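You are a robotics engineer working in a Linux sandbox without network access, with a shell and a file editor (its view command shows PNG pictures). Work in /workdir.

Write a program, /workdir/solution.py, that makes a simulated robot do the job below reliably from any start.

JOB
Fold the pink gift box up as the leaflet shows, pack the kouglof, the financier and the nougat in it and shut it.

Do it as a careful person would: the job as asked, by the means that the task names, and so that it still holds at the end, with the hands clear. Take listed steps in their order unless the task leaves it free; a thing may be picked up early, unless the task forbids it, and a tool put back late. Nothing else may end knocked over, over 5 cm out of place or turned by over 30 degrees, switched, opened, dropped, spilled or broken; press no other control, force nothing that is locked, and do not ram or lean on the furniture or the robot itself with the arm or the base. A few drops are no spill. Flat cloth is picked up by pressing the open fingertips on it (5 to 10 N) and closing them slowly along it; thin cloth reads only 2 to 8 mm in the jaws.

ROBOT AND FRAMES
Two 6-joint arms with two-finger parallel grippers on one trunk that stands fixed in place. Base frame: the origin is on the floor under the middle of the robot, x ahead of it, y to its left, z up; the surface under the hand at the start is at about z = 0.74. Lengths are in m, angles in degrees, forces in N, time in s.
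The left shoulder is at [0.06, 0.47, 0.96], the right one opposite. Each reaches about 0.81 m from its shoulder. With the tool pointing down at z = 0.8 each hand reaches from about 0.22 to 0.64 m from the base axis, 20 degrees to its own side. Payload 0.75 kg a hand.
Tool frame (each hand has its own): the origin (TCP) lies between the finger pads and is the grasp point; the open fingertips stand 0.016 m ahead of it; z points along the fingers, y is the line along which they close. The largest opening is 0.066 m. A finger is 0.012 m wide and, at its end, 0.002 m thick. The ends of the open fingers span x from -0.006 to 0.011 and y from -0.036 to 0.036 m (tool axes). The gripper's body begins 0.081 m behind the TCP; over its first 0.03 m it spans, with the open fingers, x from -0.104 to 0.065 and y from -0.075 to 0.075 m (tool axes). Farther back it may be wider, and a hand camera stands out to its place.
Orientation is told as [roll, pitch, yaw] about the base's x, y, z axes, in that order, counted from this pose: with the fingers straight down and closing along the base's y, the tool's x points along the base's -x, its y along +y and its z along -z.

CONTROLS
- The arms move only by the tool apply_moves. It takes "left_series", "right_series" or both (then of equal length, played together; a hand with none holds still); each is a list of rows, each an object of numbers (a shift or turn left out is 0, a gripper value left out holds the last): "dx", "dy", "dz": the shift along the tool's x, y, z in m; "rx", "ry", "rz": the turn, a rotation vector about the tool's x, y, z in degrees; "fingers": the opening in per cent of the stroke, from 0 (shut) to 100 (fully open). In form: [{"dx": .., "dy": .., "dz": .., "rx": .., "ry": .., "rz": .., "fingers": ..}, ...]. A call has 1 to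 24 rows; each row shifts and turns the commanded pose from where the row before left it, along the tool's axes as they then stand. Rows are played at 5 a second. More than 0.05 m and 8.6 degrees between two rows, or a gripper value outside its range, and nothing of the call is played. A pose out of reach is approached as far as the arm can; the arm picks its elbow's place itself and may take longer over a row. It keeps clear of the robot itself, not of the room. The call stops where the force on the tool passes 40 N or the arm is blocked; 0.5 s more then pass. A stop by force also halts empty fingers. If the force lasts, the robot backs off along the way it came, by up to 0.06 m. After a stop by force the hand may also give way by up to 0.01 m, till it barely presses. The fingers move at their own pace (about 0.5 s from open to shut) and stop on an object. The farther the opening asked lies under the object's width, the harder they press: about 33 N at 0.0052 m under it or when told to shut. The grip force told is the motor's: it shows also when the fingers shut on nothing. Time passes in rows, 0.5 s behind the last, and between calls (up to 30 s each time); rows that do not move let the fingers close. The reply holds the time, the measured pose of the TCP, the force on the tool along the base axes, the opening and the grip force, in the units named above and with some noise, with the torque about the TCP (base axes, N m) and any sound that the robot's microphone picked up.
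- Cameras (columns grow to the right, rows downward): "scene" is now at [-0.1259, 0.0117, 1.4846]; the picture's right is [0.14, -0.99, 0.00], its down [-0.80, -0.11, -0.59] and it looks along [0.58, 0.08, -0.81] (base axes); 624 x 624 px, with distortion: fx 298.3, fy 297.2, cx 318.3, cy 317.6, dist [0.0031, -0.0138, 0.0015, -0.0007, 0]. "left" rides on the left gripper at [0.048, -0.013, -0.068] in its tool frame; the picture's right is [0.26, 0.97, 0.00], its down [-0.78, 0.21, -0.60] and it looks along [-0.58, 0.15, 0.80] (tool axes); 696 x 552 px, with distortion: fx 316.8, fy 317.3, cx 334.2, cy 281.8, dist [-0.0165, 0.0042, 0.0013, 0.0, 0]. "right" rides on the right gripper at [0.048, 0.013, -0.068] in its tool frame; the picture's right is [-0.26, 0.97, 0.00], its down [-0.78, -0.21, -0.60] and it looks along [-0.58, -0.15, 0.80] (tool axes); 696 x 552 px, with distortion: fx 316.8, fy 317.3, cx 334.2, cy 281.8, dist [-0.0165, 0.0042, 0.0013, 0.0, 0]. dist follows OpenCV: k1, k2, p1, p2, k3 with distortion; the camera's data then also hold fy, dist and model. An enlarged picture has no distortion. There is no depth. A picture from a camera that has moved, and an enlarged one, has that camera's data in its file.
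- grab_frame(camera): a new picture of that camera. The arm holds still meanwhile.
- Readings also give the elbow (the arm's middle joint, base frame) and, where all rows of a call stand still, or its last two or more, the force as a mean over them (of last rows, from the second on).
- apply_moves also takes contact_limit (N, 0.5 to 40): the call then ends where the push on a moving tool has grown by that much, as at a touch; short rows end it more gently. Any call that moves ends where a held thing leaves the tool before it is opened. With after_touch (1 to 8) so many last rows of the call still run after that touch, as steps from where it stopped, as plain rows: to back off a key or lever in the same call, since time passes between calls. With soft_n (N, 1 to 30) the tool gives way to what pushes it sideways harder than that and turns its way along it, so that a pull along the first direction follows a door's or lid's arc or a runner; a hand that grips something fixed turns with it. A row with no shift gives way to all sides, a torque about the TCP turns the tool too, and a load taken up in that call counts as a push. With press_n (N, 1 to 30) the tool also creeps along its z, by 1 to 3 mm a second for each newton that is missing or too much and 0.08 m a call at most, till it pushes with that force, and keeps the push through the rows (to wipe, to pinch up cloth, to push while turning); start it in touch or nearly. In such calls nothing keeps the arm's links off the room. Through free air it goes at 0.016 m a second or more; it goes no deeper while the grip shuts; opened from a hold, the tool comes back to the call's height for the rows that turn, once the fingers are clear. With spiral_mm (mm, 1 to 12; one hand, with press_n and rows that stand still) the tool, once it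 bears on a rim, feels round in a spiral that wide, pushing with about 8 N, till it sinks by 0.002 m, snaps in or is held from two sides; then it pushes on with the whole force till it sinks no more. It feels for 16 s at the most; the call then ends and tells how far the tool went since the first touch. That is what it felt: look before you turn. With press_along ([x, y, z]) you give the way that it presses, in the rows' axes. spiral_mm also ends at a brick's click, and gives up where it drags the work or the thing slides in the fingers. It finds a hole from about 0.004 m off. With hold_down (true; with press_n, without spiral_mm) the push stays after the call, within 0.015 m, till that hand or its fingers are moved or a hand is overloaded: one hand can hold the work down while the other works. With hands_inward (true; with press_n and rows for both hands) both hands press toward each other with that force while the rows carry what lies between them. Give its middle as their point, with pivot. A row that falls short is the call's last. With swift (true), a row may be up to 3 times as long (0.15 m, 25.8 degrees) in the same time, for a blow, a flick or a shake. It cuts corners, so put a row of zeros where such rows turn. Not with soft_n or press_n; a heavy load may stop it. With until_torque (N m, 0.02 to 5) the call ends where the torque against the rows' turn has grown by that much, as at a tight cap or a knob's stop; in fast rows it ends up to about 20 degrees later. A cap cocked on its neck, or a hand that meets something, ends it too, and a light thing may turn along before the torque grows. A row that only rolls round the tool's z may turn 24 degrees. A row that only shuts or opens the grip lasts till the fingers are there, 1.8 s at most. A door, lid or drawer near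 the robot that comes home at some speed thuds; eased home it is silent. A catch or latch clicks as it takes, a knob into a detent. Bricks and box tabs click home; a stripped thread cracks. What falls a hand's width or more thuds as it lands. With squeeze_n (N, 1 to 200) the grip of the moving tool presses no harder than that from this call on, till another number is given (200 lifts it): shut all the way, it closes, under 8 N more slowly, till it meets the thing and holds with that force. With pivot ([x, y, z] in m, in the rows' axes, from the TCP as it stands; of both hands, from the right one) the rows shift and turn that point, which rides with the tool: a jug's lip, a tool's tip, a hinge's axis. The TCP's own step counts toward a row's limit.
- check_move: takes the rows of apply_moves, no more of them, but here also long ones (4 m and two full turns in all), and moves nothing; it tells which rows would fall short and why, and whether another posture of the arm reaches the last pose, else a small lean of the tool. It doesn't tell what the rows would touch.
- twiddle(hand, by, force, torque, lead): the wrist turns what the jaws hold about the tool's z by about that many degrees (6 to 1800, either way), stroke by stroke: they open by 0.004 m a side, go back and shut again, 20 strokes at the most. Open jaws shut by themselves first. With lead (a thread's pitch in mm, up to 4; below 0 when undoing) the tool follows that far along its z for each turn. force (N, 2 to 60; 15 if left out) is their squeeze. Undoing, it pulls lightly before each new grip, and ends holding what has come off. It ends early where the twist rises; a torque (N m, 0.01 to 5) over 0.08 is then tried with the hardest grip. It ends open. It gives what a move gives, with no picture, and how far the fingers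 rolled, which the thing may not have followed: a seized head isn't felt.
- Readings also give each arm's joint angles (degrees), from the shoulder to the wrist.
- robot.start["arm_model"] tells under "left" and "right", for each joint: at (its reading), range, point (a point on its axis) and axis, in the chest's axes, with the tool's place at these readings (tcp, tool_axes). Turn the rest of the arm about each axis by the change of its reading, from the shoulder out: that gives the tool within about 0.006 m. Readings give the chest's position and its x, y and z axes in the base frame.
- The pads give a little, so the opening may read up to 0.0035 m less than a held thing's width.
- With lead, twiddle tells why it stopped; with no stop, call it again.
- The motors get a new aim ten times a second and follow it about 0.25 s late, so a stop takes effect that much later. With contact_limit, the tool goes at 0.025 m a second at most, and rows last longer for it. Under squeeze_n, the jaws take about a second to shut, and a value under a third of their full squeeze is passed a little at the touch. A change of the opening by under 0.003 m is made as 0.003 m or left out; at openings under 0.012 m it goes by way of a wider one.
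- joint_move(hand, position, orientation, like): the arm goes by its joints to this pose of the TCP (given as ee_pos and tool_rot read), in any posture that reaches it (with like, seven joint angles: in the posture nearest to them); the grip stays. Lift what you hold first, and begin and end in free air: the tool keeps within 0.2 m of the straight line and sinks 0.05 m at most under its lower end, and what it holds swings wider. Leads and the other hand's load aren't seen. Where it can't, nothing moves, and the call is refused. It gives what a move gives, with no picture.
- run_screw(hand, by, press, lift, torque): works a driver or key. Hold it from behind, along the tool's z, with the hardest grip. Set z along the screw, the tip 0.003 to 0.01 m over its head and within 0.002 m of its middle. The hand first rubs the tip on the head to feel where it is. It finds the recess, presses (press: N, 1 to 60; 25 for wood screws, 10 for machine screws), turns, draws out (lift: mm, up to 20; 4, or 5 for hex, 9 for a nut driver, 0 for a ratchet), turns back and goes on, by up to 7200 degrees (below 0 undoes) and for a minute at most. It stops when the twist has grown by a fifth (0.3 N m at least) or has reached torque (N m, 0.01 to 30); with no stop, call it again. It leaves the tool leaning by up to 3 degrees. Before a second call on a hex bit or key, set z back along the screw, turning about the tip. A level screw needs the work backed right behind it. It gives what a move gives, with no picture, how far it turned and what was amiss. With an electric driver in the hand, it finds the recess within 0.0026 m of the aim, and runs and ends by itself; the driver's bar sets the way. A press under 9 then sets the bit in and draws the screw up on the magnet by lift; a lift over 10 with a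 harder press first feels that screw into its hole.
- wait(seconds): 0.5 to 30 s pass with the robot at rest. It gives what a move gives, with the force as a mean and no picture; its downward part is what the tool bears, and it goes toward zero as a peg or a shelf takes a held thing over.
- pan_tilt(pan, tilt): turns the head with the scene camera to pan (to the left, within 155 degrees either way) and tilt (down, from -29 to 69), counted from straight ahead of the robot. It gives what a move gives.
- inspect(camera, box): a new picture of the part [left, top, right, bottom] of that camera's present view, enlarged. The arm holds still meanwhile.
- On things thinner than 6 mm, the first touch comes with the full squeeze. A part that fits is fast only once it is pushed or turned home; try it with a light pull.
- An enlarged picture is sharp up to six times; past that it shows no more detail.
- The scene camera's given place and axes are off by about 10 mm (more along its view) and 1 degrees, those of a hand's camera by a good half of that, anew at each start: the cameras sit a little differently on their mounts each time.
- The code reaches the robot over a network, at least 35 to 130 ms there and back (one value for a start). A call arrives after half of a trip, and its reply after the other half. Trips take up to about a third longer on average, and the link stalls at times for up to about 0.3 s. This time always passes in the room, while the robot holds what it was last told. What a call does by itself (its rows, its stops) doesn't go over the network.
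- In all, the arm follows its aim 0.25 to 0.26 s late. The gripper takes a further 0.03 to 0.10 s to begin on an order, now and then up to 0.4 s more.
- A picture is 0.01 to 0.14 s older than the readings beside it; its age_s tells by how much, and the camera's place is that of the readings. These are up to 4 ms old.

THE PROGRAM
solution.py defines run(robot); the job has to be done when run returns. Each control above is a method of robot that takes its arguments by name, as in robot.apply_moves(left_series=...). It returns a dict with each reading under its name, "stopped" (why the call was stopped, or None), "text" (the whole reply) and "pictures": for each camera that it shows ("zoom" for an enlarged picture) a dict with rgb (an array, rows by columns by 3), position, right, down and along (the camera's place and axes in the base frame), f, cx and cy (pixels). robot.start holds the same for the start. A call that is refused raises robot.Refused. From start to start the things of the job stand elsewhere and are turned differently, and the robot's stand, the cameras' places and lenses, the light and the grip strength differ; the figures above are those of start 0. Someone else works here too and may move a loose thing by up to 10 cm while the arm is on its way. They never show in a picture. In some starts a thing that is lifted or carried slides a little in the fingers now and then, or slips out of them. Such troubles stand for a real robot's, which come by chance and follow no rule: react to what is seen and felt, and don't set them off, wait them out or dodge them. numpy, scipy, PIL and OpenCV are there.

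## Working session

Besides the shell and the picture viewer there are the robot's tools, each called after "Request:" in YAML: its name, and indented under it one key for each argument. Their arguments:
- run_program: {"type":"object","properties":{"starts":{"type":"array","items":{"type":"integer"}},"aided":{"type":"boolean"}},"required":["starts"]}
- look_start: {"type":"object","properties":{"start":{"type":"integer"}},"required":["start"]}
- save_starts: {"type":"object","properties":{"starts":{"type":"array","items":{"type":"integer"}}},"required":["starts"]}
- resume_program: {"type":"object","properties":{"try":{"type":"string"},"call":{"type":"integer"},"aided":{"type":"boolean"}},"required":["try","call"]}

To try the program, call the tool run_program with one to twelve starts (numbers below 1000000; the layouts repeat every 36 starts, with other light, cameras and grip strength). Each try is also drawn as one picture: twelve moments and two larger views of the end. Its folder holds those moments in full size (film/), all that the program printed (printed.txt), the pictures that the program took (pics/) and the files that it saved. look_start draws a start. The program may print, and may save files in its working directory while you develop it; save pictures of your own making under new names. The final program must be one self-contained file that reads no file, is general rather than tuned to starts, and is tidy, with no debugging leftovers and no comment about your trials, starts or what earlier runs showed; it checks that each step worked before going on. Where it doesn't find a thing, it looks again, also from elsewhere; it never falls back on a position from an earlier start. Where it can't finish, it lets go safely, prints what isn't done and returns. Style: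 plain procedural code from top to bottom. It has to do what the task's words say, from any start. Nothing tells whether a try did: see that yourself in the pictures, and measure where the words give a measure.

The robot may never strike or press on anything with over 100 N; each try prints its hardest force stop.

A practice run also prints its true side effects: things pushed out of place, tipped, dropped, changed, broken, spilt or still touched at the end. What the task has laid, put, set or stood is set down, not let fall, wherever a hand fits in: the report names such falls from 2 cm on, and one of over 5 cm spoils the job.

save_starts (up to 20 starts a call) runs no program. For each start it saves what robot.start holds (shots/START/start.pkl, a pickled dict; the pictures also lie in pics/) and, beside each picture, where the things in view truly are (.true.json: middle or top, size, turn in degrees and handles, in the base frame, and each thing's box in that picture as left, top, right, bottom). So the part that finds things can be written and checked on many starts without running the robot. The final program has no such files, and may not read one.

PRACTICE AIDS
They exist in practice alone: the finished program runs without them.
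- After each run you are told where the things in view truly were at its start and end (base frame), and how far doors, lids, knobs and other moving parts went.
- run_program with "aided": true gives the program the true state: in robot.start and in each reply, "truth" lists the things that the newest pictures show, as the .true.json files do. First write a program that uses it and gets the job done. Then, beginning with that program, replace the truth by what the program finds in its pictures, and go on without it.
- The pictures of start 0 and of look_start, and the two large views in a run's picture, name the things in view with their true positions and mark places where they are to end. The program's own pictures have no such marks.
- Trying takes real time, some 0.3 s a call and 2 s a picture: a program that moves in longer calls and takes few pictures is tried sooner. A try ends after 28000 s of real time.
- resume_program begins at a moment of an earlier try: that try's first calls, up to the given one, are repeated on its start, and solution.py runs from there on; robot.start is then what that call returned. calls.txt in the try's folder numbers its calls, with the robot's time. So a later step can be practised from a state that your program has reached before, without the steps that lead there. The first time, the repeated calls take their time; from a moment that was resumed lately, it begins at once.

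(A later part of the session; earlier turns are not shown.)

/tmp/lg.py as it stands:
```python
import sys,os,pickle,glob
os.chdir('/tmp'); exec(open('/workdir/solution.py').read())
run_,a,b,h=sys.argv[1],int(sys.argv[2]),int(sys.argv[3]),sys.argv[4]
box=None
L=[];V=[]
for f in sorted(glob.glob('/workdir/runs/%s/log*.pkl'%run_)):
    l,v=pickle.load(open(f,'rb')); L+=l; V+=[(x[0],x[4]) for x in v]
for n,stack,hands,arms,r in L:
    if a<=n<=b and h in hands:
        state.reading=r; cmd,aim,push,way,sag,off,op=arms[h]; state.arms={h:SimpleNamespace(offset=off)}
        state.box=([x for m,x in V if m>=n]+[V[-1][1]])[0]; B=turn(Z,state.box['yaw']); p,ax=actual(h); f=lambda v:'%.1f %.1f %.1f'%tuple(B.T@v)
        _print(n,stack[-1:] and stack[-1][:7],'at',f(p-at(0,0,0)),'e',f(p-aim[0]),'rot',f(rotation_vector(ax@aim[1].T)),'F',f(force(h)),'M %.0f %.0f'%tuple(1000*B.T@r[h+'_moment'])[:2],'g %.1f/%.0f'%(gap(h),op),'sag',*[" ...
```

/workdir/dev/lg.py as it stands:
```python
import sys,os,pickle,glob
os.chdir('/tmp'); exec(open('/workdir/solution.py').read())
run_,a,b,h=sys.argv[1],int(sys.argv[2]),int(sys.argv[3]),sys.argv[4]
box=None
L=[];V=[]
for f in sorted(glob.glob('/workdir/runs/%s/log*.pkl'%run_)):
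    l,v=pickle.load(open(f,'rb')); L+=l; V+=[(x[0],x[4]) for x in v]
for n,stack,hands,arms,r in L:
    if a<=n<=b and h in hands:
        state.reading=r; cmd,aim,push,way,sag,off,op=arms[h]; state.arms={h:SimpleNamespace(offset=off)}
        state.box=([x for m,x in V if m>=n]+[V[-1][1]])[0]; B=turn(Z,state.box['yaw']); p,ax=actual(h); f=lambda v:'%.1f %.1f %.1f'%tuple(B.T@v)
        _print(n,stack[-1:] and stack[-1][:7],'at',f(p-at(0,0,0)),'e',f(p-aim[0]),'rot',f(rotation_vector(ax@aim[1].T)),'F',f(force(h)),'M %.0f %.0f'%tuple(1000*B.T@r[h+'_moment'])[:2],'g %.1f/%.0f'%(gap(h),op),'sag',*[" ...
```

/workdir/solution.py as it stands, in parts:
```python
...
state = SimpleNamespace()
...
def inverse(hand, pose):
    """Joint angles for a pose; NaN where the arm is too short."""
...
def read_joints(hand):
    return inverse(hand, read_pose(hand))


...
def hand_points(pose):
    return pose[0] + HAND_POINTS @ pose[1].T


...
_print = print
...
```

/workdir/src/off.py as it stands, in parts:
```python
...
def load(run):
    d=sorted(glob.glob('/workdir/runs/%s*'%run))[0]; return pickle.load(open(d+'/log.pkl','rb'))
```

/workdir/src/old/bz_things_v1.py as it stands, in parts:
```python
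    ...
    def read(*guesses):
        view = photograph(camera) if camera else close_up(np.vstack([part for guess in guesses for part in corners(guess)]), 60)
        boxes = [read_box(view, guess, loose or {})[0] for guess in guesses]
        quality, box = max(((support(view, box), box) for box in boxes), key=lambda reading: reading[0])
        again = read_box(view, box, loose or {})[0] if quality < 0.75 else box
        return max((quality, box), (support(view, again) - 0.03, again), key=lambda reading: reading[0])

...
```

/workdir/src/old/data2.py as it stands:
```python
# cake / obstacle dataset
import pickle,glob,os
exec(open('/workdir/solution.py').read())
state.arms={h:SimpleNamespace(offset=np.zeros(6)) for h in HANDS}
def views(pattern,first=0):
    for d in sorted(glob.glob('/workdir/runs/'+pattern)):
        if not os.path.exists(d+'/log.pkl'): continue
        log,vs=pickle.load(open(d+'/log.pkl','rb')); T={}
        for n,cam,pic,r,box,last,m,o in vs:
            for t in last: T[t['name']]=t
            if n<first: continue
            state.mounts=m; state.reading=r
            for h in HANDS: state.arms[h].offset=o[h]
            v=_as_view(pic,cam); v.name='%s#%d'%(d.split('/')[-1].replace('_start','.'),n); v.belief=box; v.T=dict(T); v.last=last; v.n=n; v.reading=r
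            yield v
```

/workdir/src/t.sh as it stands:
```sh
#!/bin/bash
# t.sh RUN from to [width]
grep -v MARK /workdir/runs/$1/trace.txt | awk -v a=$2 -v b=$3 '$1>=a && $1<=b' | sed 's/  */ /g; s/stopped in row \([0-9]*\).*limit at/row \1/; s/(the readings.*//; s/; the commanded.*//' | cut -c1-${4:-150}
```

Request:
run_program:
  starts: [9,19,2,4,6,10,11,12]
  aided: true

```text
start 9: the program ran to its end; ended at 942 s after 566 calls; force stops 0; side effects: none; picture: runs/098_start9/film.png
truly, at the start (base frame, m): pink gift box middle [0.247, 0.174, 0.741], turned -94.0 degrees; kouglof middle [0.383, -0.118, 0.755], turned -92.0 degrees; pink gift box inside top [0.251, 0.174, 0.743], turned -94.0 degrees; financier middle [0.463, -0.121, 0.753], turned -92.0 degrees; nougat middle [0.543, -0.124, 0.754], turned -92.0 degrees; pink gift box left lid wing middle [0.415, 0.28, 0.741], turned to 0.0 degrees (shut 90.0, open 0.0); pink gift box left back ear middle [0.335, 0.296, 0.741], turned to 0.0 degrees (shut 90.0, open 0.0); pink gift box lid middle [0.406, 0.163, 0.741], turned to -0.0 degrees (shut 90.0, open 0.0); pink gift box tuck flap middle [0.481, 0.157, 0.741], turned to -0.0 degrees (shut 90.0, open 0.0); pink gift box back wall middle [0.328, 0.168, 0.741], turned to -0.0 degrees (shut 90.0, open 0.0); pink gift box left outer wall middle [0.257, 0.311, 0.741], turned to -0.0 degrees (shut 90.0, open 0.0); pink gift box left wall top middle [0.26, 0.344, 0.741], turned to -0.0 degrees (shut 90.0, open 0.0); leaflet middle [0.712, 0.209, 0.873], turned -92.0 degrees; gold cake dish middle [0.463, -0.121, 0.744], turned -92.0 degrees; pink gift box left inner wall middle [0.262, 0.375, 0.741], turned to 0.0 degrees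 (shut 90.0, open 0.0); pink gift box right inner wall middle [0.232, -0.026, 0.741], turned to 0.0 degrees (shut 90.0, open 0.0)
truly, at the end (base frame, m): pink gift box middle [0.329, 0.107, 0.741], turned -96.0 degrees; kouglof middle [0.383, -0.118, 0.755], turned -92.0 degrees; pink gift box inside top [0.333, 0.106, 0.743], turned -96.0 degrees; financier middle [0.463, -0.121, 0.753], turned -92.0 degrees; nougat middle [0.543, -0.124, 0.754], turned -92.0 degrees; twine spool middle [0.365, -0.34, 0.757], turned 180.0 degrees; pink gift box left inner wall middle [0.35, 0.305, 0.751], turned to 20.4 degrees (shut 90.0, open 0.0); pink gift box left front ear middle [0.287, 0.239, 0.769], turned to -8.6 degrees (shut 90.0, open 0.0); pink gift box left lid wing middle [0.415, 0.217, 0.845], turned to 0.0 degrees (shut 90.0, open 0.0); pink gift box left wall top middle [0.347, 0.276, 0.742], turned to -0.0 degrees (shut 90.0, open 0.0); pink gift box left outer wall middle [0.343, 0.244, 0.742], turned to 0.0 degrees (shut 90.0, open 0.0); twine spool middle [0.485, -0.34, 0.757], turned 180.0 degrees; pink gift box left back ear middle [0.399, 0.227, 0.769], turned to -13.4 degrees (shut 90.0, open 0.0); slate platter middle [0.435, 0.62, 0.743], turned -90.0 degrees; pink gift box tuck flap middle [0.428, 0.097, 0.915], turned to 16.5 degrees (shut 90.0, open 0.0); pink gift box lid middle [0.403, 0.099, 0.845], turned to -23.4 degrees (shut 90.0, open 0.0)
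truly, parts that move: pink gift box left lid wing turns from 90 (shut) to 0 (open) degrees: 0 at the start, 0 to 0 on the way, 0 at the end; pink gift box left back ear turns from 90 (shut) to 0 (open) degrees: 0 at the start, -30.2 to 0 on the way, -13.4 at the end; pink gift box lid turns from 90 (shut) to 0 (open) degrees: -0 at the start, -47 to 13.8 on the way, -23.4 at the end; pink gift box tuck flap turns from 90 (shut) to 0 (open) degrees: -0 at the start, -0 to 41.9 on the way, 16.5 at the end; pink gift box back wall turns from 90 (shut) to 0 (open) degrees: -0 at the start, -0 to 147.5 on the way, 88.4 at the end; pink gift box left outer wall turns from 90 (shut) to 0 (open) degrees: -0 at the start, -0.1 to 0.2 on the way, 0 at the end; pink gift box left wall top turns from 90 (shut) to 0 (open) degrees: -0 at the start, -0.6 to 0.6 on the way, -0 at the end; pink gift box left inner wall turns from 90 (shut) to 0 (open) degrees: 0 at the start, 0 to 42.4 on the way, 20.4 at the end
#517 While folding the left front ear: the right hand finds no hold.
#538 While folding the left front ear: the right hand finds no hold.
#560 While folding the left front ear: the right hand finds no hold.
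#566 NOT DONE stage 9 folding the left front ear did not work

start 19: the program ran to its end; ended at 872 s after 535 calls; force stops 0; side effects: none; picture: runs/098_start19/film.png
truly, at the start (base frame, m): pink gift box middle [0.295, 0.251, 0.741], turned -100.0 degrees; kouglof middle [0.461, -0.163, 0.755], turned 53.0 degrees; pink gift box inside top [0.299, 0.25, 0.743], turned -100.0 degrees; financier middle [0.398, -0.114, 0.753], turned 53.0 degrees; nougat middle [0.334, -0.066, 0.754], turned 53.0 degrees; gold cake dish middle [0.398, -0.114, 0.744], turned 53.0 degrees; pink gift box right inner wall middle [0.258, 0.053, 0.741], turned to 0.0 degrees (shut 90.0, open 0.0); twine spool middle [0.315, -0.29, 0.757], turned 180.0 degrees; pink gift box right wall top middle [0.264, 0.084, 0.741], turned to -0.0 degrees (shut 90.0, open 0.0); twine spool middle [0.435, -0.29, 0.757], turned 180.0 degrees; pink gift box right back ear middle [0.35, 0.111, 0.741], turned to 0.0 degrees (shut 90.0, open 0.0); pink gift box left back ear middle [0.396, 0.362, 0.741], turned to 0.0 degrees (shut 90.0, open 0.0); pink gift box left lid wing middle [0.473, 0.338, 0.741], turned to 0.0 degrees (shut 90.0, open 0.0); pink gift box right lid wing middle [0.431, 0.106, 0.741], turned to 0.0 degrees (shut 90.0, open 0.0); pink gift box right outer wall middle [0.27, 0.115, 0.741], turned to -0.0 degrees (shut 90.0, open 0.0); pink gift box left outer wall middle [0.32, 0.386, 0.741], turned to -0.0 degrees (shut 90.0, open 0.0)
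truly, at the end (base frame, m): pink gift box middle [0.361, 0.263, 0.741], turned -92.0 degrees; kouglof middle [0.461, -0.163, 0.755], turned 53.0 degrees; pink gift box inside top [0.365, 0.263, 0.743], turned -92.0 degrees; financier middle [0.398, -0.114, 0.753], turned 53.0 degrees; nougat middle [0.334, -0.066, 0.754], turned 53.0 degrees; pink gift box left front ear middle [0.301, 0.391, 0.767], turned to -18.9 degrees (shut 90.0, open 0.0); pink gift box left lid wing middle [0.455, 0.378, 0.84], turned to 0.3 degrees (shut 90.0, open 0.0); pink gift box left inner wall middle [0.368, 0.462, 0.752], turned to 20.8 degrees (shut 90.0, open 0.0); pink gift box left wall top middle [0.367, 0.433, 0.742], turned to 0.3 degrees (shut 90.0, open 0.0); pink gift box left outer wall middle [0.366, 0.4, 0.742], turned to 0.1 degrees (shut 90.0, open 0.0); twine spool middle [0.315, -0.29, 0.757], turned 180.0 degrees; pink gift box front wall middle [0.304, 0.265, 0.77], turned to 77.7 degrees (shut 90.0, open 0.0); pink gift box left back ear middle [0.433, 0.385, 0.767], turned to -30.4 degrees (shut 90.0, open 0.0); pink gift box lid middle [0.451, 0.26, 0.84], turned to -25.1 degrees (shut 90.0, open 0.0); pink gift box tuck flap middle [0.492, 0.259, 0.903], turned to 5.7 degrees (shut 90.0, open 0.0); pink gift box back wall middle [0.418, 0.261, 0.77], turned to 80.3 degrees (shut 90.0, open 0.0)
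truly, parts that move: pink gift box right inner wall turns from 90 (shut) to 0 (open) degrees: 0 at the start, 0 to 42.4 on the way, 20.4 at the end; pink gift box right wall top turns from 90 (shut) to 0 (open) degrees: -0 at the start, -0.6 to 0.3 on the way, 0.3 at the end; pink gift box right back ear turns from 90 (shut) to 0 (open) degrees: 0 at the start, -57 to 0.1 on the way, -30.4 at the end; pink gift box left back ear turns from 90 (shut) to 0 (open) degrees: 0 at the start, -57 to 0 on the way, -30.4 at the end; pink gift box left lid wing turns from 90 (shut) to 0 (open) degrees: 0 at the start, 0 to 0.3 on the way, 0.3 at the end; pink gift box right lid wing turns from 90 (shut) to 0 (open) degrees: 0 at the start, -6.3 to 0.1 on the way, -1.3 at the end; pink gift box right outer wall turns from 90 (shut) to 0 (open) degrees: -0 at the start, -0.1 to 0.1 on the way, 0 at the end; pink gift box left outer wall turns from 90 (shut) to 0 (open) degrees: -0 at the start, -0.1 to 0.2 on the way, 0.1 at the end
#214 While tipping the right inner wall up: the right arm does not reach [395. 135. 743.].
#245 While tipping the right inner wall up: the right arm does not reach [393. 137. 742.].
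#485 While folding the right back ear: the right arm does not reach [452. 134. 752.].
#506 While folding the right back ear: the right arm does not reach [452. 134. 752.].
#526 While folding the right back ear: the right arm does not reach [451. 135. 753.].
#535 NOT DONE stage 5 folding the right back ear did not work

start 2: the program ran to its end; ended at 1501 s after 929 calls; force stops 0; side effects: none; picture: runs/098_start2/film.png
truly, at the start (base frame, m): pink gift box middle [0.326, 0.11, 0.741], turned -89.0 degrees; kouglof middle [0.592, -0.219, 0.755], turned 97.0 degrees; pink gift box inside top [0.33, 0.11, 0.743], turned -89.0 degrees; financier middle [0.513, -0.229, 0.753], turned 97.0 degrees; nougat middle [0.433, -0.24, 0.754], turned 97.0 degrees; pink gift box front wall middle [0.246, 0.109, 0.741], turned to 0.0 degrees (shut 90.0, open 0.0); pink gift box right inner wall middle [0.328, -0.091, 0.741], turned to 0.0 degrees (shut 90.0, open 0.0); pink gift box right front ear middle [0.248, -0.018, 0.741], turned to -0.0 degrees (shut 90.0, open 0.0); pink gift box right wall top middle [0.328, -0.06, 0.741], turned to -0.0 degrees (shut 90.0, open 0.0); pink gift box back wall middle [0.407, 0.111, 0.741], turned to -0.0 degrees (shut 90.0, open 0.0); pink gift box right outer wall middle [0.327, -0.027, 0.741], turned to -0.0 degrees (shut 90.0, open 0.0); pink gift box left front ear middle [0.245, 0.237, 0.741], turned to -0.0 degrees (shut 90.0, open 0.0); pink gift box left outer wall middle [0.324, 0.248, 0.741], turned to -0.0 degrees (shut 90.0, open 0.0); pink gift box right back ear middle [0.406, -0.016, 0.741], turned to 0.0 degrees (shut 90.0, open 0.0); pink gift box left back ear middle [0.404, 0.238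, 0.741], turned to 0.0 degrees (shut 90.0, open 0.0); pink gift box left wall top middle [0.324, 0.28, 0.741], turned to -0.0 degrees (shut 90.0, open 0.0)
truly, at the end (base frame, m): pink gift box middle [0.329, 0.114, 0.741], turned -86.0 degrees; pink gift box left wall top middle [0.321, 0.219, 0.8], turned to 89.0 degrees (shut 90.0, open 0.0); pink gift box left outer wall middle [0.32, 0.222, 0.771], turned to 89.5 degrees (shut 90.0, open 0.0); pink gift box left front ear middle [0.291, 0.217, 0.769], turned to 89.4 degrees (shut 90.0, open 0.0); pink gift box left inner wall middle [0.321, 0.215, 0.771], turned to 90.3 degrees (shut 90.0, open 0.0); pink gift box left lid wing middle [0.323, 0.206, 0.777], turned to 102.2 degrees (shut 90.0, open 0.0); pink gift box lid middle [0.329, 0.114, 0.797], turned to 91.4 degrees (shut 90.0, open 0.0); pink gift box front wall middle [0.277, 0.11, 0.77], turned to 89.2 degrees (shut 90.0, open 0.0); pink gift box tuck flap middle [0.28, 0.11, 0.769], turned to 88.2 degrees (shut 90.0, open 0.0); pink gift box back wall middle [0.379, 0.118, 0.771], turned to 91.3 degrees (shut 90.0, open 0.0); twine spool middle [0.415, -0.44, 0.757], turned 180.0 degrees; slate platter middle [0.485, 0.52, 0.743], turned -90.0 degrees; pink gift box right lid wing middle [0.337, 0.022, 0.777], turned to 102.2 degrees (shut 90.0, open 0.0); pink gift box right wall top middle [0.337, 0.009, 0.8], turned to 88.2 degrees (shut 90.0, open 0.0); pink gift box right inner wall middle [0.336, 0.013, 0.772], turned to 91.1 degrees (shut 90.0, open 0.0); pink gift box right front ear middle [0.307, 0.007, 0.769], turned to 89.4 degrees (shut 90.0, open 0.0)
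truly, parts that move: pink gift box front wall turns from 90 (shut) to 0 (open) degrees: 0 at the start, 0 to 146.2 on the way, 89.2 at the end; pink gift box right inner wall turns from 90 (shut) to 0 (open) degrees: 0 at the start, 0 to 109.6 on the way, 91.1 at the end; pink gift box right front ear turns from 90 (shut) to 0 (open) degrees: -0 at the start, -22.7 to 144.2 on the way, 89.4 at the end; pink gift box right wall top turns from 90 (shut) to 0 (open) degrees: -0 at the start, -0.6 to 92 on the way, 88.2 at the end; pink gift box back wall turns from 90 (shut) to 0 (open) degrees: -0 at the start, -0 to 146.6 on the way, 91.3 at the end; pink gift box right outer wall turns from 90 (shut) to 0 (open) degrees: -0 at the start, -0.1 to 90.5 on the way, 89.5 at the end; pink gift box left front ear turns from 90 (shut) to 0 (open) degrees: -0 at the start, -22.7 to 152.3 on the way, 89.4 at the end; pink gift box left outer wall turns from 90 (shut) to 0 (open) degrees: -0 at the start, -0.1 to 90.5 on the way, 89.5 at the end
#929 END 1498.7 real 2293

start 4: the program ran to its end; ended at 1315 s after 763 calls; force stops 0; side effects: none; picture: runs/098_start4/film.png
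truly, at the start (base frame, m): pink gift box middle [0.347, 0.188, 0.741], turned -55.0 degrees; kouglof middle [0.324, -0.228, 0.755], turned -92.0 degrees; pink gift box inside top [0.35, 0.19, 0.743], turned -55.0 degrees; financier middle [0.404, -0.231, 0.753], turned -92.0 degrees; nougat middle [0.484, -0.234, 0.754], turned -92.0 degrees; pink gift box right front ear middle [0.355, 0.038, 0.741], turned to -0.0 degrees (shut 90.0, open 0.0); pink gift box front wall middle [0.281, 0.142, 0.741], turned to 0.0 degrees (shut 90.0, open 0.0); pink gift box right outer wall middle [0.426, 0.075, 0.741], turned to -0.0 degrees (shut 90.0, open 0.0); pink gift box right wall top middle [0.444, 0.049, 0.741], turned to -0.0 degrees (shut 90.0, open 0.0); pink gift box right inner wall middle [0.462, 0.023, 0.741], turned to 0.0 degrees (shut 90.0, open 0.0); pink gift box right back ear middle [0.485, 0.129, 0.741], turned to 0.0 degrees (shut 90.0, open 0.0); pink gift box back wall middle [0.413, 0.234, 0.741], turned to -0.0 degrees (shut 90.0, open 0.0); gold cake dish middle [0.404, -0.231, 0.744], turned -92.0 degrees; pink gift box left front ear middle [0.21, 0.248, 0.741], turned to -0.0 degrees (shut 90.0, open 0.0); pink gift box left outer wall middle [0.269, 0.301, 0.741], turned to -0.0 degrees (shut 90.0, open 0.0); pink gift box right lid wing middle [0.546, 0.182, 0.741], turned to 0.0 degrees (shut 90.0, open 0.0)
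truly, at the end (base frame, m): pink gift box middle [0.327, 0.113, 0.741], turned -90.0 degrees; pink gift box left wall top middle [0.327, 0.218, 0.8], turned to 88.0 degrees (shut 90.0, open 0.0); pink gift box left outer wall middle [0.327, 0.222, 0.771], turned to 89.5 degrees (shut 90.0, open 0.0); pink gift box left front ear middle [0.298, 0.218, 0.769], turned to 89.4 degrees (shut 90.0, open 0.0); pink gift box left inner wall middle [0.327, 0.214, 0.772], turned to 91.3 degrees (shut 90.0, open 0.0); pink gift box left lid wing middle [0.328, 0.206, 0.777], turned to 102.2 degrees (shut 90.0, open 0.0); pink gift box lid middle [0.327, 0.113, 0.797], turned to 91.4 degrees (shut 90.0, open 0.0); pink gift box front wall middle [0.275, 0.113, 0.77], turned to 89.1 degrees (shut 90.0, open 0.0); pink gift box tuck flap middle [0.278, 0.113, 0.769], turned to 88.2 degrees (shut 90.0, open 0.0); pink gift box back wall middle [0.377, 0.113, 0.771], turned to 91.3 degrees (shut 90.0, open 0.0); twine spool middle [0.415, -0.39, 0.757], turned 180.0 degrees; pink gift box right lid wing middle [0.327, 0.02, 0.777], turned to 102.2 degrees (shut 90.0, open 0.0); pink gift box right wall top middle [0.326, 0.008, 0.8], turned to 86.4 degrees (shut 90.0, open 0.0); slate platter middle [0.485, 0.57, 0.743], turned -90.0 degrees; pink gift box right inner wall middle [0.326, 0.012, 0.772], turned to 92.9 degrees (shut 90.0, open 0.0); pink gift box right front ear middle [0.297, 0.008, 0.769], turned to 89.4 degrees (shut 90.0, open 0.0)
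truly, parts that move: pink gift box right front ear turns from 90 (shut) to 0 (open) degrees: -0 at the start, -27.8 to 152.8 on the way, 89.4 at the end; pink gift box front wall turns from 90 (shut) to 0 (open) degrees: 0 at the start, 0 to 148.2 on the way, 89.1 at the end; pink gift box right outer wall turns from 90 (shut) to 0 (open) degrees: -0 at the start, -0.1 to 90.9 on the way, 89.5 at the end; pink gift box right wall top turns from 90 (shut) to 0 (open) degrees: -0 at the start, -0.4 to 93 on the way, 86.4 at the end; pink gift box right inner wall turns from 90 (shut) to 0 (open) degrees: 0 at the start, 0 to 108.9 on the way, 92.9 at the end; pink gift box right back ear turns from 90 (shut) to 0 (open) degrees: 0 at the start, -27.6 to 147.1 on the way, 89.5 at the end; pink gift box back wall turns from 90 (shut) to 0 (open) degrees: -0 at the start, -0 to 146.3 on the way, 91.3 at the end; pink gift box left front ear turns from 90 (shut) to 0 (open) degrees: -0 at the start, -27.8 to 149.5 on the way, 89.4 at the end
#763 END 1311.7 real 1934

start 6: the program ran to its end; ended at 1367 s after 797 calls; force stops 0; side effects: none; picture: runs/098_start6/film.png
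truly, at the start (base frame, m): pink gift box middle [0.376, 0.142, 0.741], turned -71.0 degrees; kouglof middle [0.492, -0.235, 0.755], turned 97.0 degrees; pink gift box inside top [0.38, 0.143, 0.743], turned -71.0 degrees; financier middle [0.412, -0.244, 0.753], turned 97.0 degrees; nougat middle [0.333, -0.254, 0.754], turned 97.0 degrees; gold cake dish middle [0.412, -0.244, 0.744], turned 97.0 degrees; twine spool middle [0.415, -0.44, 0.757], turned 180.0 degrees; twine spool middle [0.535, -0.44, 0.757], turned 180.0 degrees; pink gift box front wall middle [0.3, 0.116, 0.741], turned to 0.0 degrees (shut 90.0, open 0.0); pink gift box right front ear middle [0.343, -0.004, 0.741], turned to -0.0 degrees (shut 90.0, open 0.0); pink gift box right inner wall middle [0.442, -0.048, 0.741], turned to 0.0 degrees (shut 90.0, open 0.0); pink gift box right outer wall middle [0.421, 0.012, 0.741], turned to -0.0 degrees (shut 90.0, open 0.0); pink gift box right wall top middle [0.432, -0.018, 0.741], turned to -0.0 degrees (shut 90.0, open 0.0); pink gift box left front ear middle [0.259, 0.236, 0.741], turned to -0.0 degrees (shut 90.0, open 0.0); pink gift box back wall middle [0.452, 0.169, 0.741], turned to -0.0 degrees (shut 90.0, open 0.0); pink gift box right back ear middle [0.492, 0.048, 0.741], turned to 0.0 degrees (shut 90.0, open 0.0)
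truly, at the end (base frame, m): pink gift box middle [0.323, 0.103, 0.741], turned -89.0 degrees; pink gift box left wall top middle [0.321, 0.208, 0.8], turned to 87.9 degrees (shut 90.0, open 0.0); pink gift box left outer wall middle [0.321, 0.212, 0.771], turned to 89.5 degrees (shut 90.0, open 0.0); pink gift box left front ear middle [0.291, 0.208, 0.769], turned to 89.4 degrees (shut 90.0, open 0.0); pink gift box left inner wall middle [0.321, 0.205, 0.772], turned to 91.4 degrees (shut 90.0, open 0.0); pink gift box left lid wing middle [0.322, 0.196, 0.777], turned to 102.3 degrees (shut 90.0, open 0.0); pink gift box lid middle [0.323, 0.103, 0.797], turned to 91.4 degrees (shut 90.0, open 0.0); pink gift box front wall middle [0.271, 0.102, 0.77], turned to 89.2 degrees (shut 90.0, open 0.0); pink gift box tuck flap middle [0.274, 0.102, 0.769], turned to 88.1 degrees (shut 90.0, open 0.0); pink gift box back wall middle [0.374, 0.104, 0.771], turned to 91.2 degrees (shut 90.0, open 0.0); twine spool middle [0.415, -0.44, 0.757], turned 180.0 degrees; slate platter middle [0.485, 0.52, 0.743], turned -90.0 degrees; pink gift box right lid wing middle [0.326, 0.011, 0.777], turned to 102.4 degrees (shut 90.0, open 0.0); pink gift box right wall top middle [0.325, -0.002, 0.799], turned to 94.7 degrees (shut 90.0, open 0.0); pink gift box right inner wall middle [0.325, 0.002, 0.771], turned to 84.6 degrees (shut 90.0, open 0.0); pink gift box right front ear middle [0.296, -0.002, 0.769], turned to 89.4 degrees (shut 90.0, open 0.0)
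truly, parts that move: pink gift box front wall turns from 90 (shut) to 0 (open) degrees: 0 at the start, 0 to 146.4 on the way, 89.2 at the end; pink gift box right front ear turns from 90 (shut) to 0 (open) degrees: -0 at the start, -23.4 to 154.8 on the way, 89.4 at the end; pink gift box right inner wall turns from 90 (shut) to 0 (open) degrees: 0 at the start, 0 to 109.5 on the way, 84.6 at the end; pink gift box right outer wall turns from 90 (shut) to 0 (open) degrees: -0 at the start, -0.1 to 91.1 on the way, 89.6 at the end; pink gift box right wall top turns from 90 (shut) to 0 (open) degrees: -0 at the start, -0.5 to 95.2 on the way, 94.7 at the end; pink gift box left front ear turns from 90 (shut) to 0 (open) degrees: -0 at the start, -23.4 to 149 on the way, 89.4 at the end; pink gift box back wall turns from 90 (shut) to 0 (open) degrees: -0 at the start, -0 to 144.3 on the way, 91.2 at the end; pink gift box right back ear turns from 90 (shut) to 0 (open) degrees: 0 at the start, -22.2 to 145.2 on the way, 89.5 at the end
#797 END 1364.5 real 2002

start 10: the program ran to its end; ended at 1377 s after 827 calls; force stops 1, the hardest at 40 N; side effects: none; picture: runs/098_start10/film.png
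truly, at the start (base frame, m): pink gift box middle [0.218, 0.032, 0.741], turned -80.0 degrees; kouglof middle [0.492, -0.294, 0.755], turned 64.0 degrees; pink gift box inside top [0.221, 0.033, 0.743], turned -80.0 degrees; financier middle [0.42, -0.259, 0.753], turned 64.0 degrees; nougat middle [0.348, -0.224, 0.754], turned 64.0 degrees; twine spool middle [0.435, -0.44, 0.757], turned 180.0 degrees; pink gift box back wall middle [0.297, 0.046, 0.741], turned to -0.0 degrees (shut 90.0, open 0.0); pink gift box right back ear middle [0.318, -0.08, 0.741], turned to 0.0 degrees (shut 90.0, open 0.0); twine spool middle [0.315, -0.44, 0.757], turned 180.0 degrees; pink gift box right outer wall middle [0.242, -0.104, 0.741], turned to -0.0 degrees (shut 90.0, open 0.0); pink gift box lid middle [0.375, 0.06, 0.741], turned to -0.0 degrees (shut 90.0, open 0.0); pink gift box right lid wing middle [0.395, -0.057, 0.741], turned to 0.0 degrees (shut 90.0, open 0.0); pink gift box right wall top middle [0.247, -0.135, 0.741], turned to -0.0 degrees (shut 90.0, open 0.0); pink gift box right inner wall middle [0.253, -0.166, 0.741], turned to -0.0 degrees (shut 90.0, open 0.0); gold cake dish middle [0.42, -0.259, 0.744], turned 64.0 degrees; pink gift box tuck flap middle [0.449, 0.073, 0.741], turned to -0.0 degrees (shut 90.0, open 0.0)
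truly, at the end (base frame, m): pink gift box middle [0.327, 0.111, 0.741], turned -87.0 degrees; pink gift box left wall top middle [0.32, 0.216, 0.799], turned to 90.7 degrees (shut 90.0, open 0.0); pink gift box left outer wall middle [0.32, 0.22, 0.771], turned to 89.5 degrees (shut 90.0, open 0.0); pink gift box left front ear middle [0.291, 0.214, 0.769], turned to 89.4 degrees (shut 90.0, open 0.0); pink gift box left inner wall middle [0.32, 0.213, 0.771], turned to 88.5 degrees (shut 90.0, open 0.0); pink gift box left lid wing middle [0.322, 0.204, 0.777], turned to 102.4 degrees (shut 90.0, open 0.0); pink gift box lid middle [0.327, 0.111, 0.797], turned to 91.4 degrees (shut 90.0, open 0.0); pink gift box front wall middle [0.275, 0.108, 0.77], turned to 89.1 degrees (shut 90.0, open 0.0); pink gift box tuck flap middle [0.278, 0.108, 0.769], turned to 88.2 degrees (shut 90.0, open 0.0); twine spool middle [0.315, -0.44, 0.757], turned 180.0 degrees; pink gift box back wall middle [0.377, 0.114, 0.771], turned to 91.3 degrees (shut 90.0, open 0.0); slate platter middle [0.385, 0.52, 0.743], turned -90.0 degrees; twine spool middle [0.435, -0.44, 0.757], turned 180.0 degrees; pink gift box right lid wing middle [0.333, 0.019, 0.777], turned to 102.6 degrees (shut 90.0, open 0.0); pink gift box right wall top middle [0.333, 0.006, 0.799], turned to 94.8 degrees (shut 90.0, open 0.0); pink gift box right inner wall middle [0.333, 0.01, 0.771], turned to 84.5 degrees (shut 90.0, open 0.0)
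truly, parts that move: pink gift box back wall turns from 90 (shut) to 0 (open) degrees: -0 at the start, -0 to 146.3 on the way, 91.3 at the end; pink gift box right back ear turns from 90 (shut) to 0 (open) degrees: 0 at the start, -27.9 to 144.5 on the way, 89.5 at the end; pink gift box right outer wall turns from 90 (shut) to 0 (open) degrees: -0 at the start, -0.1 to 90.6 on the way, 89.5 at the end; pink gift box lid turns from 90 (shut) to 0 (open) degrees: -0 at the start, -45.7 to 91.4 on the way, 91.4 at the end; pink gift box right lid wing turns from 90 (shut) to 0 (open) degrees: 0 at the start, -12.4 to 172 on the way, 102.6 at the end; pink gift box right wall top turns from 90 (shut) to 0 (open) degrees: -0 at the start, -0.2 to 95 on the way, 94.8 at the end; pink gift box right inner wall turns from 90 (shut) to 0 (open) degrees: -0 at the start, -0 to 109.5 on the way, 84.5 at the end; pink gift box tuck flap turns from 90 (shut) to 0 (open) degrees: -0 at the start, -4 to 115.9 on the way, 88.2 at the end
#118 While tipping the flap up: a move was stopped: stopped in row 5 (left hand): the force on the tool passed its limit at 40 N (the readings are from after the stop); the commanded pose is now the measured one.
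#679 While packing the cakes: the cake has slipped out of the fingers.
#826 END 1374.7 real 2017

start 11: the program ran to its end; ended at 1413 s after 838 calls; force stops 0; side effects: none; picture: runs/098_start11/film.png
truly, at the start (base frame, m): pink gift box middle [0.318, 0.246, 0.741], turned -98.0 degrees; kouglof middle [0.568, -0.216, 0.755], turned 14.0 degrees; pink gift box inside top [0.322, 0.245, 0.743], turned -98.0 degrees; financier middle [0.548, -0.138, 0.753], turned 14.0 degrees; nougat middle [0.528, -0.061, 0.754], turned 14.0 degrees; gold cake dish middle [0.548, -0.138, 0.744], turned 14.0 degrees; twine spool middle [0.415, -0.34, 0.757], turned 180.0 degrees; pink gift box right inner wall middle [0.289, 0.046, 0.741], turned to 0.0 degrees (shut 90.0, open 0.0); twine spool middle [0.535, -0.34, 0.757], turned 180.0 degrees; pink gift box right wall top middle [0.293, 0.078, 0.741], turned to -0.0 degrees (shut 90.0, open 0.0); pink gift box right back ear middle [0.378, 0.108, 0.741], turned to 0.0 degrees (shut 90.0, open 0.0); pink gift box right outer wall middle [0.298, 0.11, 0.741], turned to -0.0 degrees (shut 90.0, open 0.0); pink gift box right lid wing middle [0.459, 0.106, 0.741], turned to 0.0 degrees (shut 90.0, open 0.0); pink gift box right front ear middle [0.221, 0.131, 0.741], turned to -0.0 degrees (shut 90.0, open 0.0); pink gift box front wall middle [0.238, 0.257, 0.741], turned to 0.0 degrees (shut 90.0, open 0.0); pink gift box back wall middle [0.398, 0.234, 0.741], turned to -0.0 degrees (shut 90.0, open 0.0)
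truly, at the end (base frame, m): pink gift box middle [0.335, 0.108, 0.741], turned -90.0 degrees; pink gift box left wall top middle [0.336, 0.213, 0.8], turned to 88.5 degrees (shut 90.0, open 0.0); pink gift box left outer wall middle [0.336, 0.216, 0.771], turned to 89.5 degrees (shut 90.0, open 0.0); pink gift box left front ear middle [0.306, 0.213, 0.769], turned to 89.4 degrees (shut 90.0, open 0.0); pink gift box left inner wall middle [0.336, 0.209, 0.772], turned to 90.8 degrees (shut 90.0, open 0.0); pink gift box left lid wing middle [0.337, 0.2, 0.777], turned to 102.3 degrees (shut 90.0, open 0.0); pink gift box lid middle [0.336, 0.108, 0.797], turned to 91.4 degrees (shut 90.0, open 0.0); pink gift box front wall middle [0.283, 0.108, 0.77], turned to 89.1 degrees (shut 90.0, open 0.0); pink gift box tuck flap middle [0.286, 0.108, 0.769], turned to 88.2 degrees (shut 90.0, open 0.0); pink gift box back wall middle [0.386, 0.108, 0.771], turned to 91.3 degrees (shut 90.0, open 0.0); twine spool middle [0.415, -0.34, 0.757], turned 180.0 degrees; pink gift box right lid wing middle [0.336, 0.015, 0.777], turned to 102.4 degrees (shut 90.0, open 0.0); pink gift box right wall top middle [0.335, 0.003, 0.799], turned to 94.8 degrees (shut 90.0, open 0.0); pink gift box right inner wall middle [0.335, 0.006, 0.771], turned to 84.5 degrees (shut 90.0, open 0.0); pink gift box right front ear middle [0.306, 0.003, 0.769], turned to 89.4 degrees (shut 90.0, open 0.0); pink gift box right outer wall middle [0.335, -0.001, 0.771], turned to 89.5 degrees (shut 90.0, open 0.0)
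truly, parts that move: pink gift box right inner wall turns from 90 (shut) to 0 (open) degrees: 0 at the start, 0 to 109.1 on the way, 84.5 at the end; pink gift box right wall top turns from 90 (shut) to 0 (open) degrees: -0 at the start, -0.4 to 95 on the way, 94.8 at the end; pink gift box right back ear turns from 90 (shut) to 0 (open) degrees: 0 at the start, -31.1 to 142.2 on the way, 89.5 at the end; pink gift box right outer wall turns from 90 (shut) to 0 (open) degrees: -0 at the start, -0.1 to 90.5 on the way, 89.5 at the end; pink gift box right lid wing turns from 90 (shut) to 0 (open) degrees: 0 at the start, -14.8 to 172 on the way, 102.4 at the end; pink gift box right front ear turns from 90 (shut) to 0 (open) degrees: -0 at the start, -27.8 to 155.5 on the way, 89.4 at the end; pink gift box front wall turns from 90 (shut) to 0 (open) degrees: 0 at the start, 0 to 148.2 on the way, 89.1 at the end; pink gift box back wall turns from 90 (shut) to 0 (open) degrees: -0 at the start, -0 to 147.7 on the way, 91.3 at the end
#838 END 1410.3 real 2072

start 12: the program ran to its end; ended at 1080 s after 640 calls; force stops 0; side effects: none; picture: runs/098_start12/film.png
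truly, at the start (base frame, m): pink gift box middle [0.285, 0.036, 0.741], turned -77.0 degrees; kouglof middle [0.525, -0.321, 0.755], turned 7.0 degrees; pink gift box inside top [0.289, 0.037, 0.743], turned -77.0 degrees; financier middle [0.515, -0.241, 0.753], turned 7.0 degrees; nougat middle [0.505, -0.162, 0.754], turned 7.0 degrees; pink gift box right inner wall middle [0.331, -0.16, 0.741], turned to 0.0 degrees (shut 90.0, open 0.0); pink gift box right wall top middle [0.324, -0.129, 0.741], turned to -0.0 degrees (shut 90.0, open 0.0); pink gift box right outer wall middle [0.317, -0.098, 0.741], turned to -0.0 degrees (shut 90.0, open 0.0); gold cake dish middle [0.515, -0.241, 0.744], turned 7.0 degrees; pink gift box right back ear middle [0.391, -0.07, 0.741], turned to 0.0 degrees (shut 90.0, open 0.0); pink gift box right front ear middle [0.237, -0.106, 0.741], turned to -0.0 degrees (shut 90.0, open 0.0); pink gift box back wall middle [0.364, 0.055, 0.741], turned to -0.0 degrees (shut 90.0, open 0.0); pink gift box front wall middle [0.207, 0.018, 0.741], turned to 0.0 degrees (shut 90.0, open 0.0); twine spool middle [0.365, -0.44, 0.757], turned 180.0 degrees; pink gift box left outer wall middle [0.254, 0.17, 0.741], turned to -0.0 degrees (shut 90.0, open 0.0); pink gift box right lid wing middle [0.468, -0.042, 0.741], turned to 0.0 degrees (shut 90.0, open 0.0)
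truly, at the end (base frame, m): pink gift box middle [0.336, 0.105, 0.741], turned -97.0 degrees; kouglof middle [0.525, -0.321, 0.755], turned 7.0 degrees; pink gift box inside top [0.34, 0.105, 0.743], turned -97.0 degrees; financier middle [0.515, -0.241, 0.753], turned 7.0 degrees; nougat middle [0.505, -0.162, 0.754], turned 7.0 degrees; twine spool middle [0.365, -0.44, 0.757], turned 180.0 degrees; pink gift box left lid wing middle [0.397, 0.191, 0.854], turned to 102.5 degrees (shut 90.0, open 0.0); pink gift box left wall top middle [0.349, 0.209, 0.8], turned to 88.8 degrees (shut 90.0, open 0.0); slate platter middle [0.435, 0.52, 0.743], turned -90.0 degrees; pink gift box left front ear middle [0.32, 0.213, 0.769], turned to 89.4 degrees (shut 90.0, open 0.0); pink gift box left outer wall middle [0.349, 0.213, 0.771], turned to 89.5 degrees (shut 90.0, open 0.0); twine spool middle [0.485, -0.44, 0.757], turned 180.0 degrees; pink gift box left inner wall middle [0.348, 0.206, 0.771], turned to 90.5 degrees (shut 90.0, open 0.0); pink gift box left back ear middle [0.377, 0.206, 0.769], turned to 89.4 degrees (shut 90.0, open 0.0); pink gift box tuck flap middle [0.427, 0.094, 0.917], turned to 12.8 degrees (shut 90.0, open 0.0); pink gift box lid middle [0.405, 0.096, 0.846], turned to -22.0 degrees (shut 90.0, open 0.0)
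truly, parts that move: pink gift box right inner wall turns from 90 (shut) to 0 (open) degrees: 0 at the start, 0 to 109 on the way, 92.2 at the end; pink gift box right wall top turns from 90 (shut) to 0 (open) degrees: -0 at the start, -0.3 to 96.4 on the way, 87.1 at the end; pink gift box right outer wall turns from 90 (shut) to 0 (open) degrees: -0 at the start, -0.1 to 91 on the way, 89.5 at the end; pink gift box right back ear turns from 90 (shut) to 0 (open) degrees: 0 at the start, -30.3 to 141.7 on the way, 89.4 at the end; pink gift box right front ear turns from 90 (shut) to 0 (open) degrees: -0 at the start, -23.5 to 156.8 on the way, 89.4 at the end; pink gift box back wall turns from 90 (shut) to 0 (open) degrees: -0 at the start, -0 to 147.5 on the way, 90.3 at the end; pink gift box front wall turns from 90 (shut) to 0 (open) degrees: 0 at the start, 0 to 146.5 on the way, 89.5 at the end; pink gift box left outer wall turns from 90 (shut) to 0 (open) degrees: -0 at the start, -0.1 to 90.7 on the way, 89.5 at the end
#640 NOT DONE stage 14 the financier is not in sight
```

```bash
cd /workdir/src; python3 /tmp/lg.py 098_start9 505 518 right | cut -c1-120; ./t.sh 098_start9 496 520; echo; ./t.sh 098_start12 615 640 200; echo; ./t.sh 098_start19 200 300 140 | grep -v "peak\|pressed"
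```

```text
505 [] at 58.1 3.4 103.3 e 16.1 15.4 13.4 rot -1.2 0.6 -6.8 F 5.0 -1.8 -0.1 M -4 40 g 0.0/0 sag 0.0 0.0 0.0 0.0 0.0 0.0
506 [] at 39.8 -14.6 90.6 e -2.2 -2.6 0.6 rot 0.1 0.1 -0.1 F 6.1 -2.2 0.8 M 12 -19 g 0.0/0 sag 0.0 0.0 0.0 0.0 0.0 0.0
508 [] at 30.3 -0.1 12.0 e 0.2 -0.2 -0.0 rot 0.2 0.1 0.2 F 5.1 -1.1 1.3 M -6 -41 g 0.0/0 sag 0.0 0.0 0.0 0.0 0.0 0.0
509 [] at 29.7 -0.1 5.1 e -0.4 -0.2 1.0 rot 0.0 0.1 0.2 F 5.5 -1.0 0.7 M 46 -55 g 0.0/0 sag 0.0 0.0 0.0 0.0 0.0 0.0
510 [] at 30.1 -0.7 3.7 e 0.0 -0.8 -0.4 rot -0.1 0.1 -0.3 F -4.8 1.7 11.6 M -98 -21 g 0.0/0 sag 0.0 0.0 0.0 0.0 0.0 0.0
511 [] at 30.2 -0.7 3.7 e 0.1 -0.8 -0.2 rot -0.1 0.1 -0.3 F -4.9 1.4 11.7 M -28 -23 g 0.0/0 sag 0.0 0.0 0.0 0.0 0.0 0.0
512 [] at 30.2 -0.7 3.7 e 0.1 -0.8 1.8 rot -0.1 0.1 -0.3 F -1.6 0.2 11.1 M -25 48 g 0.0/0 sag 0.0 0.0 0.0 0.0 0.0 0.0
513 [] at 30.2 -0.7 3.7 e 0.1 -0.8 3.8 rot -0.2 0.2 -0.4 F -2.3 0.6 11.5 M -45 45 g 0.0/0 sag 0.0 0.0 0.0 0.0 0.0 0.0
514 [] at 30.2 -0.7 3.7 e 0.1 -0.8 5.8 rot -0.2 0.2 -0.4 F -1.9 0.4 11.3 M -40 -4 g 0.0/0 sag 0.0 0.0 0.0 0.0 0.0 0.0
515 [] at 30.2 -0.7 3.7 e 0.1 -0.8 7.8 rot -0.1 0.2 -0.4 F -2.2 0.9 9.8 M -55 44 g 0.0/0 sag 0.0 0.0 0.0 0.0 0.0 0.0
516 [] at 30.2 -0.7 3.7 e 0.1 -0.8 10.0 rot -0.1 0.2 -0.4 F -2.4 1.0 10.7 M -24 38 g 0.0/0 sag 0.0 0.0 0.0 0.0 0.0 0.0
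517 [] at 30.2 -0.7 3.7 e 0.1 -0.8 12.0 rot -0.1 0.2 -0.4 F -2.5 0.2 11.2 M -56 54 g 0.0/0 sag 0.0 0.0 0.0 0.0 0.0 0.0
518 withdra at 22.3 2.7 35.4 e -7.8 2.6 29.8 rot 0.7 2.0 0.2 F -2.1 -0.1 -2.2 M -7 -31 g 0.0/0 sag 0.0 0.0 0.0 0.0 0.0 0
 497 grip l[-39 -51 30 e 1 1 -2 F -2 -1 -1 g2]
 517 PRINT While folding the left front ear: the right hand finds no hold.
 517 withdraw

 621 peak (337 103 -97) rw 172 l[-20 -8 3 e -0 -1 1 F 0 0 23 g0] r[65 76 114 e -0 3 0 F 4 -2 2 g7]
 623 look (337 103 -97) rw 102 | q 0.95 
 623 == 13 work_at((315, 50, -42), (1.5, 1.5, 1.5), 35)
 623 == 14 pack_cakes()
 640 PRINT NOT DONE stage 14 the financier is not in sight
 640 withdraw

 214 PRINT While tipping the right inner wall up: the right arm does not reach [395. 135. 743.].
 214 withdraw
 223 look (283 235 -62) rbe -30 rw -1 | q 0.97 
 223 slide [ 380. 260. -107.]
 245 PRINT While tipping the right inner wall up: the right arm does not reach [393. 137. 742.].
 245 withdraw
 254 look (283 235 -62) | q 0.98 
 254 slide [ 380. 260. -107.]
 268 plan l (1,(-30,-5),-45,5,225) | plat 4
 293 tip_up left right inner
```

View /workdir/runs/098_start12/film.png

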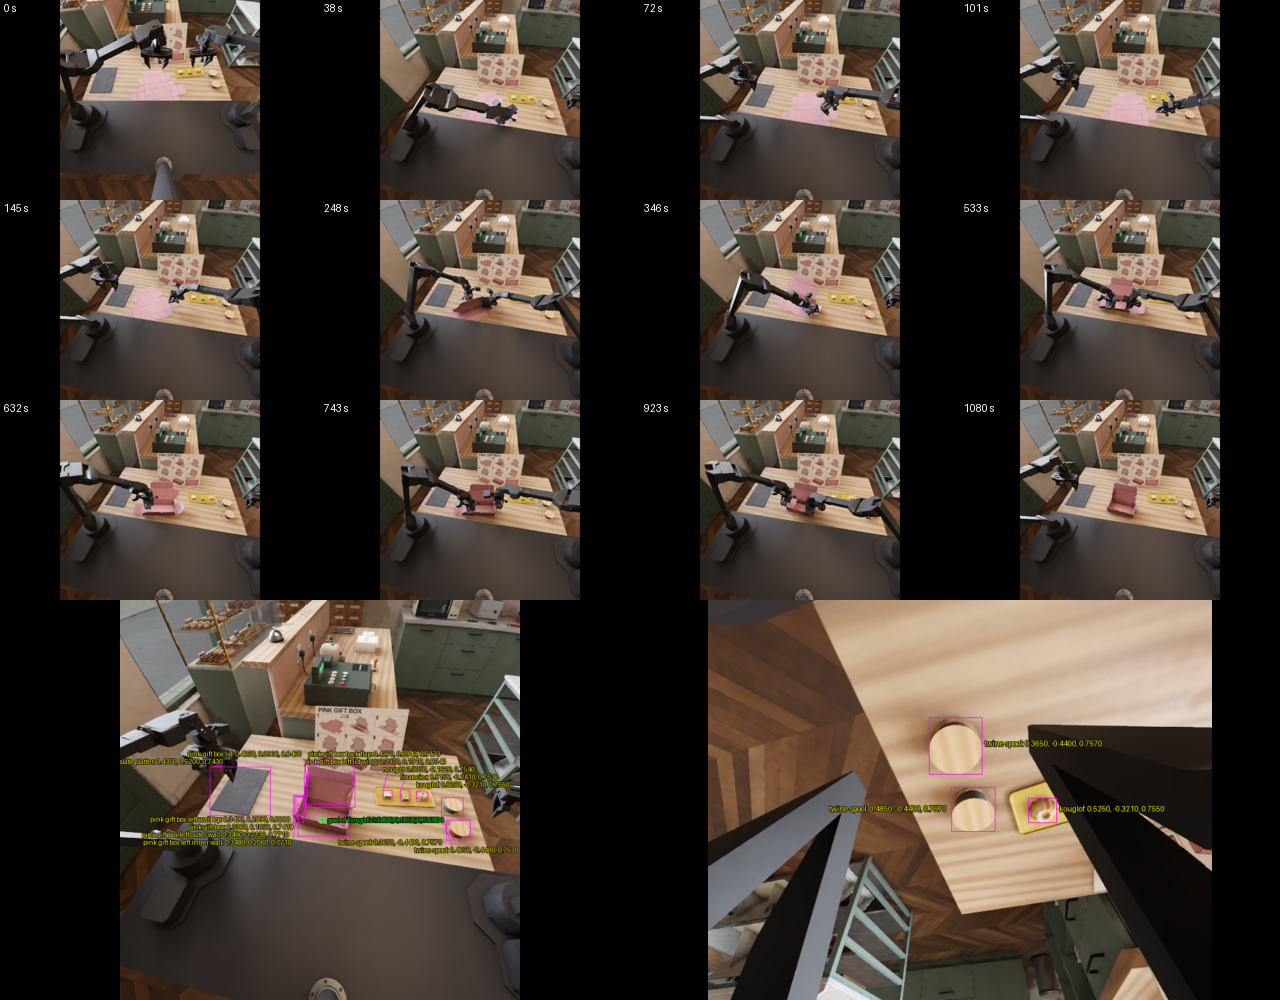

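```bash
cd /workdir/dev; cat ../src/data2.py; cat > /tmp/q.py <<'EOF'
import sys,os,pickle,glob
os.chdir('/tmp'); exec(open('/workdir/solution.py').read())
run_,a,b,h=sys.argv[1],int(sys.argv[2]),int(sys.argv[3]),sys.argv[4]
for f in sorted(glob.glob('/workdir/runs/%s/log*.pkl'%run_)):
    for n,stack,hands,arms,r in pickle.load(open(f,'rb'))[0]:
        if a<=n<=b and h in hands:
            state.reading=r; cmd,aim,push,way,sag,off,op=arms[h]; state.arms={h:SimpleNamespace(offset=off)}
            pts=hand_points(cmd)
            _print(n,'read',read_joints(h),'cmd',inverse(h,cmd),'plat %.0f'%np.maximum(pts[:,0]-170,pts[:,2]-833).min(), 'cmd z %.0f'%cmd[0][2], push)
_print(off)
EOF
cp /tmp/q.py q.py; python3 /tmp/q.py 098_start9 508 517 right; cat > /tmp/c.py <<'EOF'
import os; os.chdir('/workdir/src')
exec(open('data2.py').read())
EOF
ls ../runs/098_start12/pics | tail -5
```

```text
# logged pictures with truth
import pickle,glob,os
exec(open('/workdir/solution.py').read()); print=_print
state.arms={h:SimpleNamespace(offset=np.zeros(6)) for h in HANDS}
def views(pattern,first=0,stop=10**9):
    for d in sorted(glob.glob('/workdir/runs/'+pattern)):
        T={}; tb=None
        for f in sorted(glob.glob(d+'/log*.pkl')):
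            for n,cam,pic,r,box,last,m,o in pickle.load(open(f,'rb'))[1]:
                for t in last: T[t['name']]=t
                if box: tb=truth_box(last,tb or box); tb.pop('tilt',0)
                if not first<=n<=stop: continue
                if pic['rgb'].ndim<3: pic={**pic,'rgb':cv2.imdecode(pic['rgb'],1)[...,::-1]}
                state.mounts=m; state.reading=r
                for h in HANDS: state.arms[h].offset=o[h]
                v=_as_view(pic,cam); v.name='%s#%d'%(d.split('/')[-1].replace('_start','.'),n); v.belief=box; v.T=dict(T); v.last=last; v.n=n; v.reading=r; v.truth=tb; v.raw=pic['rgb']
                yield v
508 read [ 68.6  58.3  52.6 -11.7  55.3 -99.2] cmd [ 68.3  57.8  51.3 -11.7  55.5 -99.5] plat 24 cmd z 767 [0. 0. 0.]
509 read [ 68.6  59.2  52.3 -11.5  54.8 -99.3] cmd [ 68.3  58.7  51.2 -11.7  54.7 -98.8] plat 21 cmd z 759 [0. 0. 0.]
510 read [ 68.6  59.3  52.3 -11.5  54.8 -98.7] cmd [ 68.3  60.4  53.5 -11.   55.6 -98.8] plat 13 cmd z 726 [  0.   0. -15.]
511 read [ 68.6  59.3  52.3 -11.5  54.8 -98.7] cmd [ 68.3  61.4  54.2 -10.8  55.9 -98.8] plat 7 cmd z 712 [  0.   0. -23.]
512 read [ 68.6  59.3  52.3 -11.5  54.8 -98.7] cmd [ 68.3  61.6  54.1 -10.9  55.4 -98.7] plat 7 cmd z 711 [  0.   0. -23.]
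513 read [ 68.6  59.3  52.4 -11.3  54.7 -98.7] cmd [ 68.3  61.8  53.9 -11.   55.2 -98.7] plat 7 cmd z 710 [  0.   0. -23.]
514 read [ 68.6  59.3  52.4 -11.3  54.7 -98.7] cmd [ 68.3  62.   53.7 -11.   55.  -98.7] plat 8 cmd z 709 [  0.   0. -23.]
515 read [ 68.6  59.2  52.5 -11.5  54.6 -98.6] cmd [ 68.3  62.2  53.5 -11.1  54.8 -98.6] plat 8 cmd z 708 [  0.   0. -23.]
516 read [ 68.6  59.2  52.5 -11.5  54.6 -98.6] cmd [ 68.3  62.4  53.2 -11.2  54.6 -98.6] plat 8 cmd z 707 [  0.   0. -23.]
517 read [ 68.6  59.2  52.5 -11.5  54.6 -98.6] cmd [ 68.3  62.7  53.2 -11.2  54.4 -98.6] plat 8 cmd z 705 [  0.   0. -23.]
[-1.7 -0.6  0.8  3.7  1.1 -3.5]
693_zoom.png
694_zoom.json
694_zoom.png
695_zoom.json
695_zoom.png
```

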